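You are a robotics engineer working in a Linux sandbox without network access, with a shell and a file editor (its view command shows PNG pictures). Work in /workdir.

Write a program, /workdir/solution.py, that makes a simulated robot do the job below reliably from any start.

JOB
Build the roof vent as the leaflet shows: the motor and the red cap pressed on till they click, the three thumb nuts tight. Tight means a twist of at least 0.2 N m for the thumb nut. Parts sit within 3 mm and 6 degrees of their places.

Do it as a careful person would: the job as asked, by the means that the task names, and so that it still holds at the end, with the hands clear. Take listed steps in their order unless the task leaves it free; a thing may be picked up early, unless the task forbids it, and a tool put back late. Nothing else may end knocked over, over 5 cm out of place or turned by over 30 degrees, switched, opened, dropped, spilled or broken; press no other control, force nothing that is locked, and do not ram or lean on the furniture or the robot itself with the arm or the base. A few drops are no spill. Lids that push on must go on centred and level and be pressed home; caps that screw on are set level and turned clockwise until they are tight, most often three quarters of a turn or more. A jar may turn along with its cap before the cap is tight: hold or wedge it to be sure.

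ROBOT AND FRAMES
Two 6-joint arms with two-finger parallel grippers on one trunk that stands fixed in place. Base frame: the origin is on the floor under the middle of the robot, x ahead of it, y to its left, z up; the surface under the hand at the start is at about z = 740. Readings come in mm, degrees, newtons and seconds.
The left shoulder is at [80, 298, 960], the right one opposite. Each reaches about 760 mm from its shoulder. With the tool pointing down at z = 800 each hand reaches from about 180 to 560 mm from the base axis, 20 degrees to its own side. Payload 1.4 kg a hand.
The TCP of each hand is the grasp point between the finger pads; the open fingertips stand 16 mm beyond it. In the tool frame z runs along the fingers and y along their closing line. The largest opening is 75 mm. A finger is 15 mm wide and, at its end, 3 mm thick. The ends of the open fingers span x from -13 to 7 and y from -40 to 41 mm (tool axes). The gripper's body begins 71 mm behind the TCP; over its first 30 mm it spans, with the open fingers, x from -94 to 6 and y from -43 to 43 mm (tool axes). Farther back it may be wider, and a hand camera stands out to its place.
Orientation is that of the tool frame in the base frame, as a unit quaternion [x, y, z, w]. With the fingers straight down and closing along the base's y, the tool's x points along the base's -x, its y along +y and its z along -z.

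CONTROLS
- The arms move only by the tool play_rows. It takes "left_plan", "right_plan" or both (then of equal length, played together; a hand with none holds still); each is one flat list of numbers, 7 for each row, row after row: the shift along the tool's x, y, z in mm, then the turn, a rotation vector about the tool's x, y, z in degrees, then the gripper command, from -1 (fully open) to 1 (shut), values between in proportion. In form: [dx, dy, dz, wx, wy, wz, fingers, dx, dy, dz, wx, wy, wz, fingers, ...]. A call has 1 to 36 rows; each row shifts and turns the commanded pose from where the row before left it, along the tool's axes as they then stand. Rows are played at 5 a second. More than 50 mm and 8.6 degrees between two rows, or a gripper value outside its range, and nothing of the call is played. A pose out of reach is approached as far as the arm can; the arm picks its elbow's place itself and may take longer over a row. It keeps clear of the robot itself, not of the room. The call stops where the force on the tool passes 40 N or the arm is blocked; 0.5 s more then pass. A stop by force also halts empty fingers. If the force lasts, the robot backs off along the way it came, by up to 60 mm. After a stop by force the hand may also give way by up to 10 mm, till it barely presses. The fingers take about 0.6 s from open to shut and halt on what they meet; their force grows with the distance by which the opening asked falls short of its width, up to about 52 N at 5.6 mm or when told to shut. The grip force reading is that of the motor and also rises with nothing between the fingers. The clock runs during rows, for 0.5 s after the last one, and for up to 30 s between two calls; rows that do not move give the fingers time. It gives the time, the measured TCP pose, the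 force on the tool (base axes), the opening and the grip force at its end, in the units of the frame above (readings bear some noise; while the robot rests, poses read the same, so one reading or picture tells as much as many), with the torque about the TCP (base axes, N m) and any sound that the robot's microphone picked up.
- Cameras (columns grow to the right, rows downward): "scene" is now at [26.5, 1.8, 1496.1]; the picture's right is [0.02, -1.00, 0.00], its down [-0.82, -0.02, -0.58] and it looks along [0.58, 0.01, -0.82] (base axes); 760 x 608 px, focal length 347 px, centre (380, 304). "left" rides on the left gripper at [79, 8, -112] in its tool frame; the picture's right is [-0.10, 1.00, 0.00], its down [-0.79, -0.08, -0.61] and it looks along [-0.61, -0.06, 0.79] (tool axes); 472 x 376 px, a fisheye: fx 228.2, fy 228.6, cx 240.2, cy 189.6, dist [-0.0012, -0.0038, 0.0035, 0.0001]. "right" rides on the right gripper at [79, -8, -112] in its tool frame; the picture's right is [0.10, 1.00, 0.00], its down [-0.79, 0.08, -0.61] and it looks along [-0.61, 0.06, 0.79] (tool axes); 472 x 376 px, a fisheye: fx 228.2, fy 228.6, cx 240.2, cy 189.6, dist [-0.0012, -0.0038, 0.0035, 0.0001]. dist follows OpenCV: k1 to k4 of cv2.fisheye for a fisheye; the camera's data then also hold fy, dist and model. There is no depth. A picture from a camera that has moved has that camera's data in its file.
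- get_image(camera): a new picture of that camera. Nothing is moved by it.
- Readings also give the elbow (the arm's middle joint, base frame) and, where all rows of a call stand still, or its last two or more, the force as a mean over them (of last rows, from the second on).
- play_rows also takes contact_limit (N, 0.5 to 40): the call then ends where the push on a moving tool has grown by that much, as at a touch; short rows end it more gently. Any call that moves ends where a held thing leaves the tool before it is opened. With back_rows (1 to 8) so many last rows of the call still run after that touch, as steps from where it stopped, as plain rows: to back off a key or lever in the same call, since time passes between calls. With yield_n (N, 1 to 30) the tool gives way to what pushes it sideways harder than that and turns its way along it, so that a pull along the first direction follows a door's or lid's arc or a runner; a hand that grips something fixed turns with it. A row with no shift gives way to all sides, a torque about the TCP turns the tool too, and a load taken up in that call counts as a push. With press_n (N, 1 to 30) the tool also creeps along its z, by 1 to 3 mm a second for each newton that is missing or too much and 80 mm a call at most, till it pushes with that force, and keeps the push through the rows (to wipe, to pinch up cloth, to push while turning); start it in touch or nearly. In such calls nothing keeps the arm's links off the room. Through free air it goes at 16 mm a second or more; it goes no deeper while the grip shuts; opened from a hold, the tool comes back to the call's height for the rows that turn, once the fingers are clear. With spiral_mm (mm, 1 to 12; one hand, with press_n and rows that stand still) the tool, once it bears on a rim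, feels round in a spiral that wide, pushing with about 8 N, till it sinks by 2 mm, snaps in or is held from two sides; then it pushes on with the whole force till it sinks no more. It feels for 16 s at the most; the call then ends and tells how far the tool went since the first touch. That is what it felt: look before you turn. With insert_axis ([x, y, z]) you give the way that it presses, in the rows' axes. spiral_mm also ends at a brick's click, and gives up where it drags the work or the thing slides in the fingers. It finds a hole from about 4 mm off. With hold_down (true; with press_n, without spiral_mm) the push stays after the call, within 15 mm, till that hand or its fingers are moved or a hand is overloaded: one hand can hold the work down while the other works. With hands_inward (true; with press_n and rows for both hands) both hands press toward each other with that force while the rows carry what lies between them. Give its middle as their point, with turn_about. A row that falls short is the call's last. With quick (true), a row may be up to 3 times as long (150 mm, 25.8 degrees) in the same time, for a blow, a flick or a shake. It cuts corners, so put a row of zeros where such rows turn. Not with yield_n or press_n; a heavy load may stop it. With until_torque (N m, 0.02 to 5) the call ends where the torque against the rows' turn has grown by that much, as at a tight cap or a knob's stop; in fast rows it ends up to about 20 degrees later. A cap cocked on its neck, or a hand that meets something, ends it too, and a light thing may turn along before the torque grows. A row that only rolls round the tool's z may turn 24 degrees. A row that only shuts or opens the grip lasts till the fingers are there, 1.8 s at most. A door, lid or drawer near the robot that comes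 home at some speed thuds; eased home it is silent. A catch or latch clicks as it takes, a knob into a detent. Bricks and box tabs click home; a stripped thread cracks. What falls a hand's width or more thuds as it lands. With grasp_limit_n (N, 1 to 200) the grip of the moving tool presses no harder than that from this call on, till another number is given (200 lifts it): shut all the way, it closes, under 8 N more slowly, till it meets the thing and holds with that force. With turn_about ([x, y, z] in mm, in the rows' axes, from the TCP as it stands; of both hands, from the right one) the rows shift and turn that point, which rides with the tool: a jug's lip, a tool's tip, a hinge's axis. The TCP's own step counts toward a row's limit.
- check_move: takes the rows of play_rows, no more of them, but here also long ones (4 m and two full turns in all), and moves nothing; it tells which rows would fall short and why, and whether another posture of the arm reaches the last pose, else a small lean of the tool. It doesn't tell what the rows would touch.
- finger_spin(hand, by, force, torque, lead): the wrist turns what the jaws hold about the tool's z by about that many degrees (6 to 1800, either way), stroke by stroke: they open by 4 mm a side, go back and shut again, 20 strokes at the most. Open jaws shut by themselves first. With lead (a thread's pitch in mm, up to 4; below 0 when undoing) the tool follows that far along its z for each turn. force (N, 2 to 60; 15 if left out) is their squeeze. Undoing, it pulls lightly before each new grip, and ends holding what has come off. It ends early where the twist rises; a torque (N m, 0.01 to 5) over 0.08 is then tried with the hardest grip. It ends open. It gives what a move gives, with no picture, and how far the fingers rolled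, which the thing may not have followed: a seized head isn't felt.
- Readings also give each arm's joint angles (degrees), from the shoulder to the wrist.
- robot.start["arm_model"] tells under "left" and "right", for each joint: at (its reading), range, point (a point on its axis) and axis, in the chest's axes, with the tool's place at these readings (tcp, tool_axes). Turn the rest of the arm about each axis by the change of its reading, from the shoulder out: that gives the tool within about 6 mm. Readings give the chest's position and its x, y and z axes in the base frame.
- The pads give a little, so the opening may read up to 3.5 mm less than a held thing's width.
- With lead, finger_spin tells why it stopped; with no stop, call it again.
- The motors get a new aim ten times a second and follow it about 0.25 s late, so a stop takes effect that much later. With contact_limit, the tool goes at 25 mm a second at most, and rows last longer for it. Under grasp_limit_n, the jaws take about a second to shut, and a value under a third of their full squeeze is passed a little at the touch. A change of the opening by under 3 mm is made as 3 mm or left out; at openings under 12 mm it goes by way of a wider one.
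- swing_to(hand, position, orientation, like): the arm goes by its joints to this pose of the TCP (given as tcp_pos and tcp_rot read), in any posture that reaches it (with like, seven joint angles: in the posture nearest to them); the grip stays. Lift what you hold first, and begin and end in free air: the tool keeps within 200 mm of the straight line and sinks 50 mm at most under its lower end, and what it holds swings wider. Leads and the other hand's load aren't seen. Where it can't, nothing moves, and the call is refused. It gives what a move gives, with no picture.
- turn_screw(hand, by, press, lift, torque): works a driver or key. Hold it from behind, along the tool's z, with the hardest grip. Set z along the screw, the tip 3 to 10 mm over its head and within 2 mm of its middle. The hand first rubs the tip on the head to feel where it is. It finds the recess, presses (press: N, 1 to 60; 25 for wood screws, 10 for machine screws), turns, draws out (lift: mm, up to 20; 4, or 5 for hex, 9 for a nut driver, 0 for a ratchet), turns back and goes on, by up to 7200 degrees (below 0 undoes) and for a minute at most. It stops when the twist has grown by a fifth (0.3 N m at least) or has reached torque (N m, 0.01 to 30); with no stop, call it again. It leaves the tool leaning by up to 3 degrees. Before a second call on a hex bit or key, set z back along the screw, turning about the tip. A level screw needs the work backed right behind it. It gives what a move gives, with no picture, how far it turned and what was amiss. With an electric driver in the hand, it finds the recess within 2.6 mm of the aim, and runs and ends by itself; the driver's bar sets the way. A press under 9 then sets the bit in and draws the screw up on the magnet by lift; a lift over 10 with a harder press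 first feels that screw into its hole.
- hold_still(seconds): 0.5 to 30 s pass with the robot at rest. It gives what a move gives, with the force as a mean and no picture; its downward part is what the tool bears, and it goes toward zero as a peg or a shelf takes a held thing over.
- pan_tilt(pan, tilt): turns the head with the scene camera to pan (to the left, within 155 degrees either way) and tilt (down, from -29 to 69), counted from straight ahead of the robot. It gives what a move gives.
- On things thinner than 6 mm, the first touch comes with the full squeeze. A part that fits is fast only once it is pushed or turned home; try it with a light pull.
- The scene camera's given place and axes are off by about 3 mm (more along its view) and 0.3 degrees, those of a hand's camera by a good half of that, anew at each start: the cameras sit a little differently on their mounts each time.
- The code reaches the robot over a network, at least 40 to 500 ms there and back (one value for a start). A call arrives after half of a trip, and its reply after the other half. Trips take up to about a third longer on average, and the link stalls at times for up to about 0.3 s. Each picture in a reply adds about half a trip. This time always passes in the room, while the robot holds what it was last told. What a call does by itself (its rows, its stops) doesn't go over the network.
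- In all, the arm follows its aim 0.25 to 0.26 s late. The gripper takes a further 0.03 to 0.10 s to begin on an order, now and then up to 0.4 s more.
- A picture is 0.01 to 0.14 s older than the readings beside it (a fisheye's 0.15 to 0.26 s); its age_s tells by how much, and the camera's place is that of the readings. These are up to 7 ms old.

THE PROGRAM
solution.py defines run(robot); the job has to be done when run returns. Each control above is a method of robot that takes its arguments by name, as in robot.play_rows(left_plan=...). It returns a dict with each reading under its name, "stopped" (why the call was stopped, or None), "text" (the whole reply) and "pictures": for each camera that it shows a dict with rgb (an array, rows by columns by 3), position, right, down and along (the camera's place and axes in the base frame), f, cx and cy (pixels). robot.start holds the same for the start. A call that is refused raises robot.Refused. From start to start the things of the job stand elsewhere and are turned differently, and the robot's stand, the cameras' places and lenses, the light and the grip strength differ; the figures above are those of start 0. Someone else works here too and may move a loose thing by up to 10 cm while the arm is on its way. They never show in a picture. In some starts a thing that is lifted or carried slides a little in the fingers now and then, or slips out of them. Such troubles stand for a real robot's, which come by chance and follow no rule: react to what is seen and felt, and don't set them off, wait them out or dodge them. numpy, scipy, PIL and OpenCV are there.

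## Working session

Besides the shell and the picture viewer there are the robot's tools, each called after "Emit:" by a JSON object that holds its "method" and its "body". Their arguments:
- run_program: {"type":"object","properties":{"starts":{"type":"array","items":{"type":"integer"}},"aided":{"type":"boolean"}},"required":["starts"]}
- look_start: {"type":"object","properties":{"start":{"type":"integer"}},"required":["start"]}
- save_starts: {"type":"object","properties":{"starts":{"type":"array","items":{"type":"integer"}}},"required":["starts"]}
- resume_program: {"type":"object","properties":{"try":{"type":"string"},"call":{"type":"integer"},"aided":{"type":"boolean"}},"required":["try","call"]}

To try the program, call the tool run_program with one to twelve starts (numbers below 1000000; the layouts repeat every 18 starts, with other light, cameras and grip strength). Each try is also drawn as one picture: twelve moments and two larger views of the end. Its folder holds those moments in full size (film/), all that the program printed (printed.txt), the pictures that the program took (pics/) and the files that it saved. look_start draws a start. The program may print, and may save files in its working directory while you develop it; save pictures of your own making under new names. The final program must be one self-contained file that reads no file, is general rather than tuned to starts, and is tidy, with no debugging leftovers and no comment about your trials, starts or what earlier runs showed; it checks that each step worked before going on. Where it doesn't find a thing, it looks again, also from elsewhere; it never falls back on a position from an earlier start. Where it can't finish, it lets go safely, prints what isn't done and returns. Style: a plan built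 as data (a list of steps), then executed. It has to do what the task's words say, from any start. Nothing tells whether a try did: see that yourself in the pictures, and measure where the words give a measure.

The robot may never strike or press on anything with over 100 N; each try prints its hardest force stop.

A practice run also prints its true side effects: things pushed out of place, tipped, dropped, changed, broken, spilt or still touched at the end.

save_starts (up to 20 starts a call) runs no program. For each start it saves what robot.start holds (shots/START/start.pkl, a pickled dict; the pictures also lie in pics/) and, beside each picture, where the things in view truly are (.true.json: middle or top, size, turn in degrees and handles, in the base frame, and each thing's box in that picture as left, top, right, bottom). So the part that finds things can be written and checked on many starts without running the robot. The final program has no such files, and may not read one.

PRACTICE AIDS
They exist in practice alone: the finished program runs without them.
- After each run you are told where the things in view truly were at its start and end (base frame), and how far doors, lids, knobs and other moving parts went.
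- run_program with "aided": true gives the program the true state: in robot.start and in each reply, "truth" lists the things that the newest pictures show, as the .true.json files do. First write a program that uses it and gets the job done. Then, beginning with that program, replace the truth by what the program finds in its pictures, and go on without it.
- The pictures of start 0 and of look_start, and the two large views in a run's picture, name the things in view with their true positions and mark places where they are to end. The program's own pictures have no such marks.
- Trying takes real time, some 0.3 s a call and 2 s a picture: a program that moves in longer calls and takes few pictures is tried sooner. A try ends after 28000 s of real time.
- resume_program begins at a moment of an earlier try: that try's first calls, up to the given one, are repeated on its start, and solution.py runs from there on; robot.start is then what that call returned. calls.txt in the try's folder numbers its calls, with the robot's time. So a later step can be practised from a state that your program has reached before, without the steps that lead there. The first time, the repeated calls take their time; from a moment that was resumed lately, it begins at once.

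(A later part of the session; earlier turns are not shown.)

View /workdir/v/a.png

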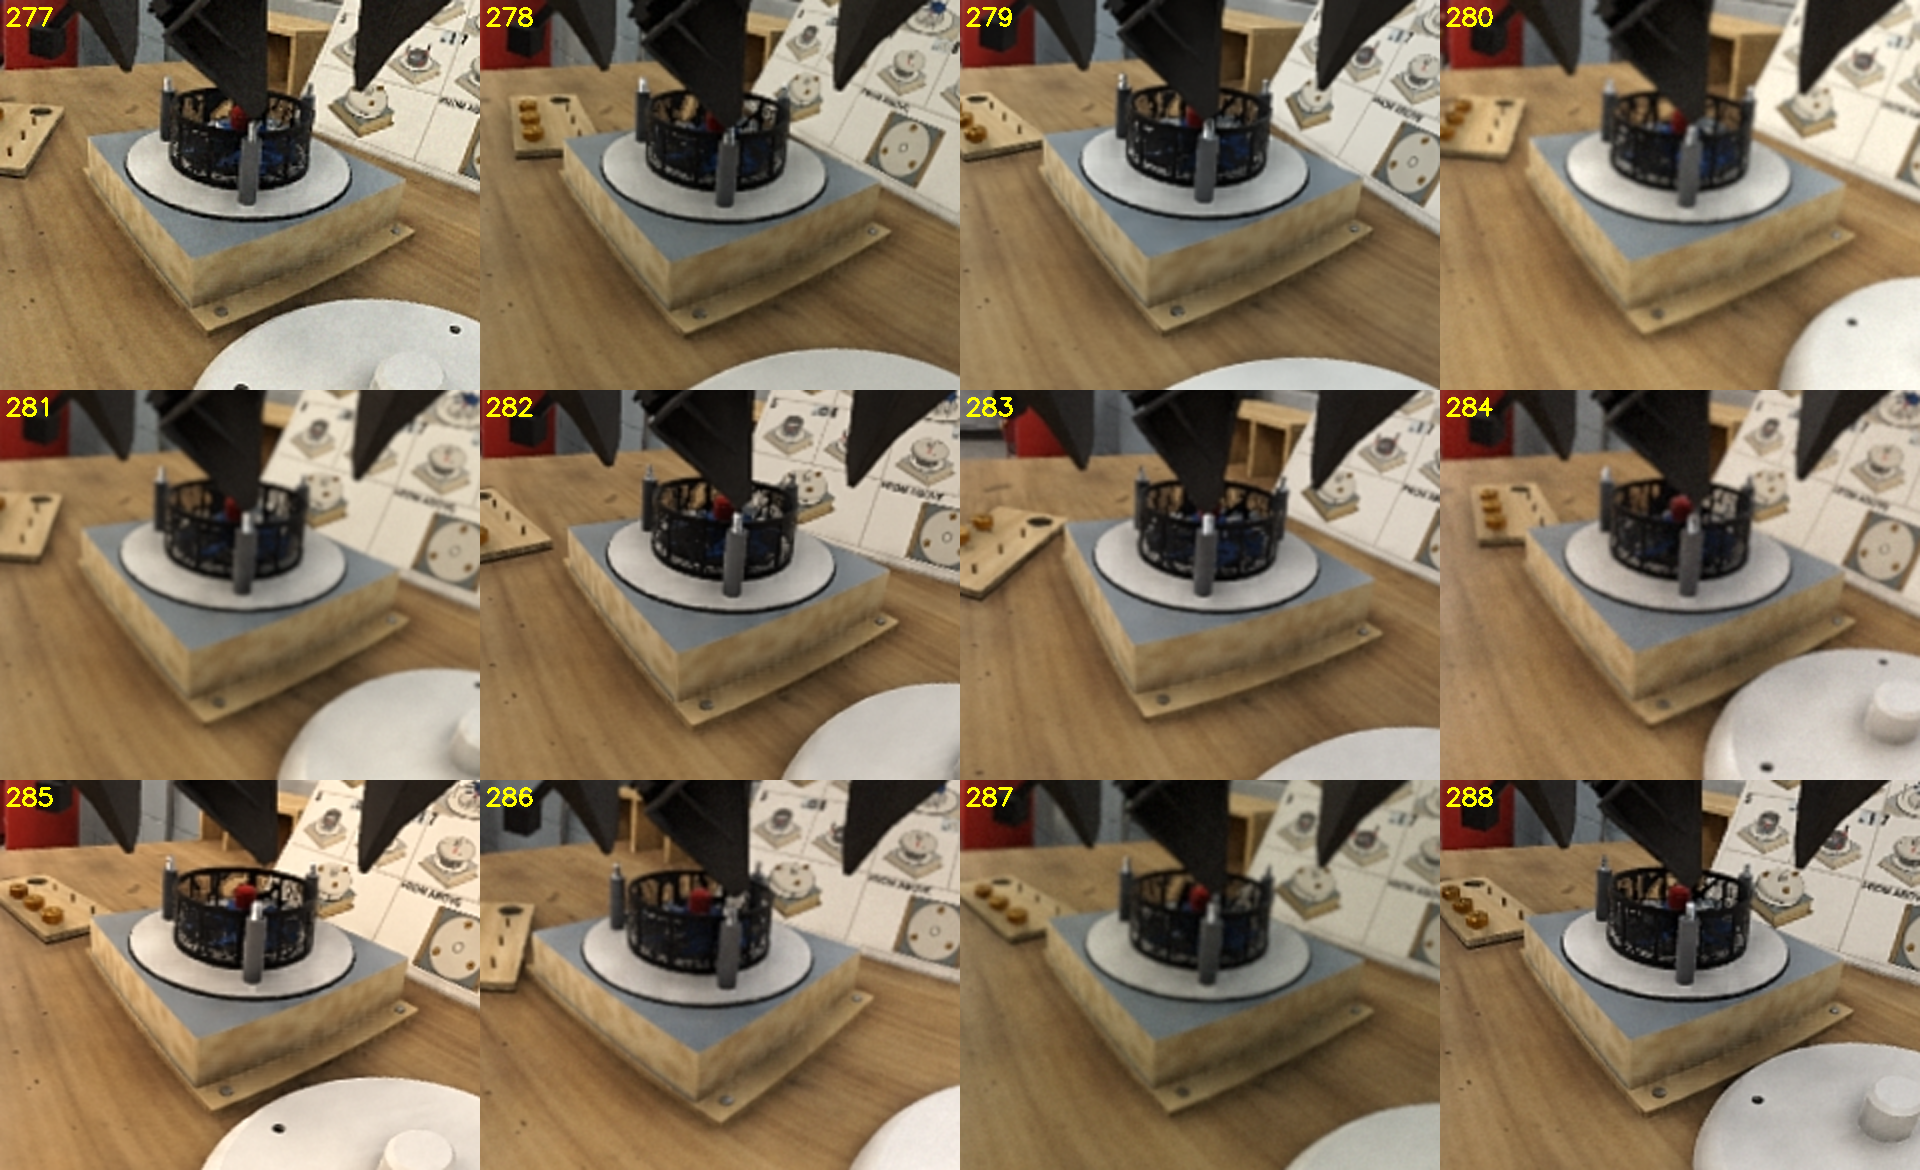

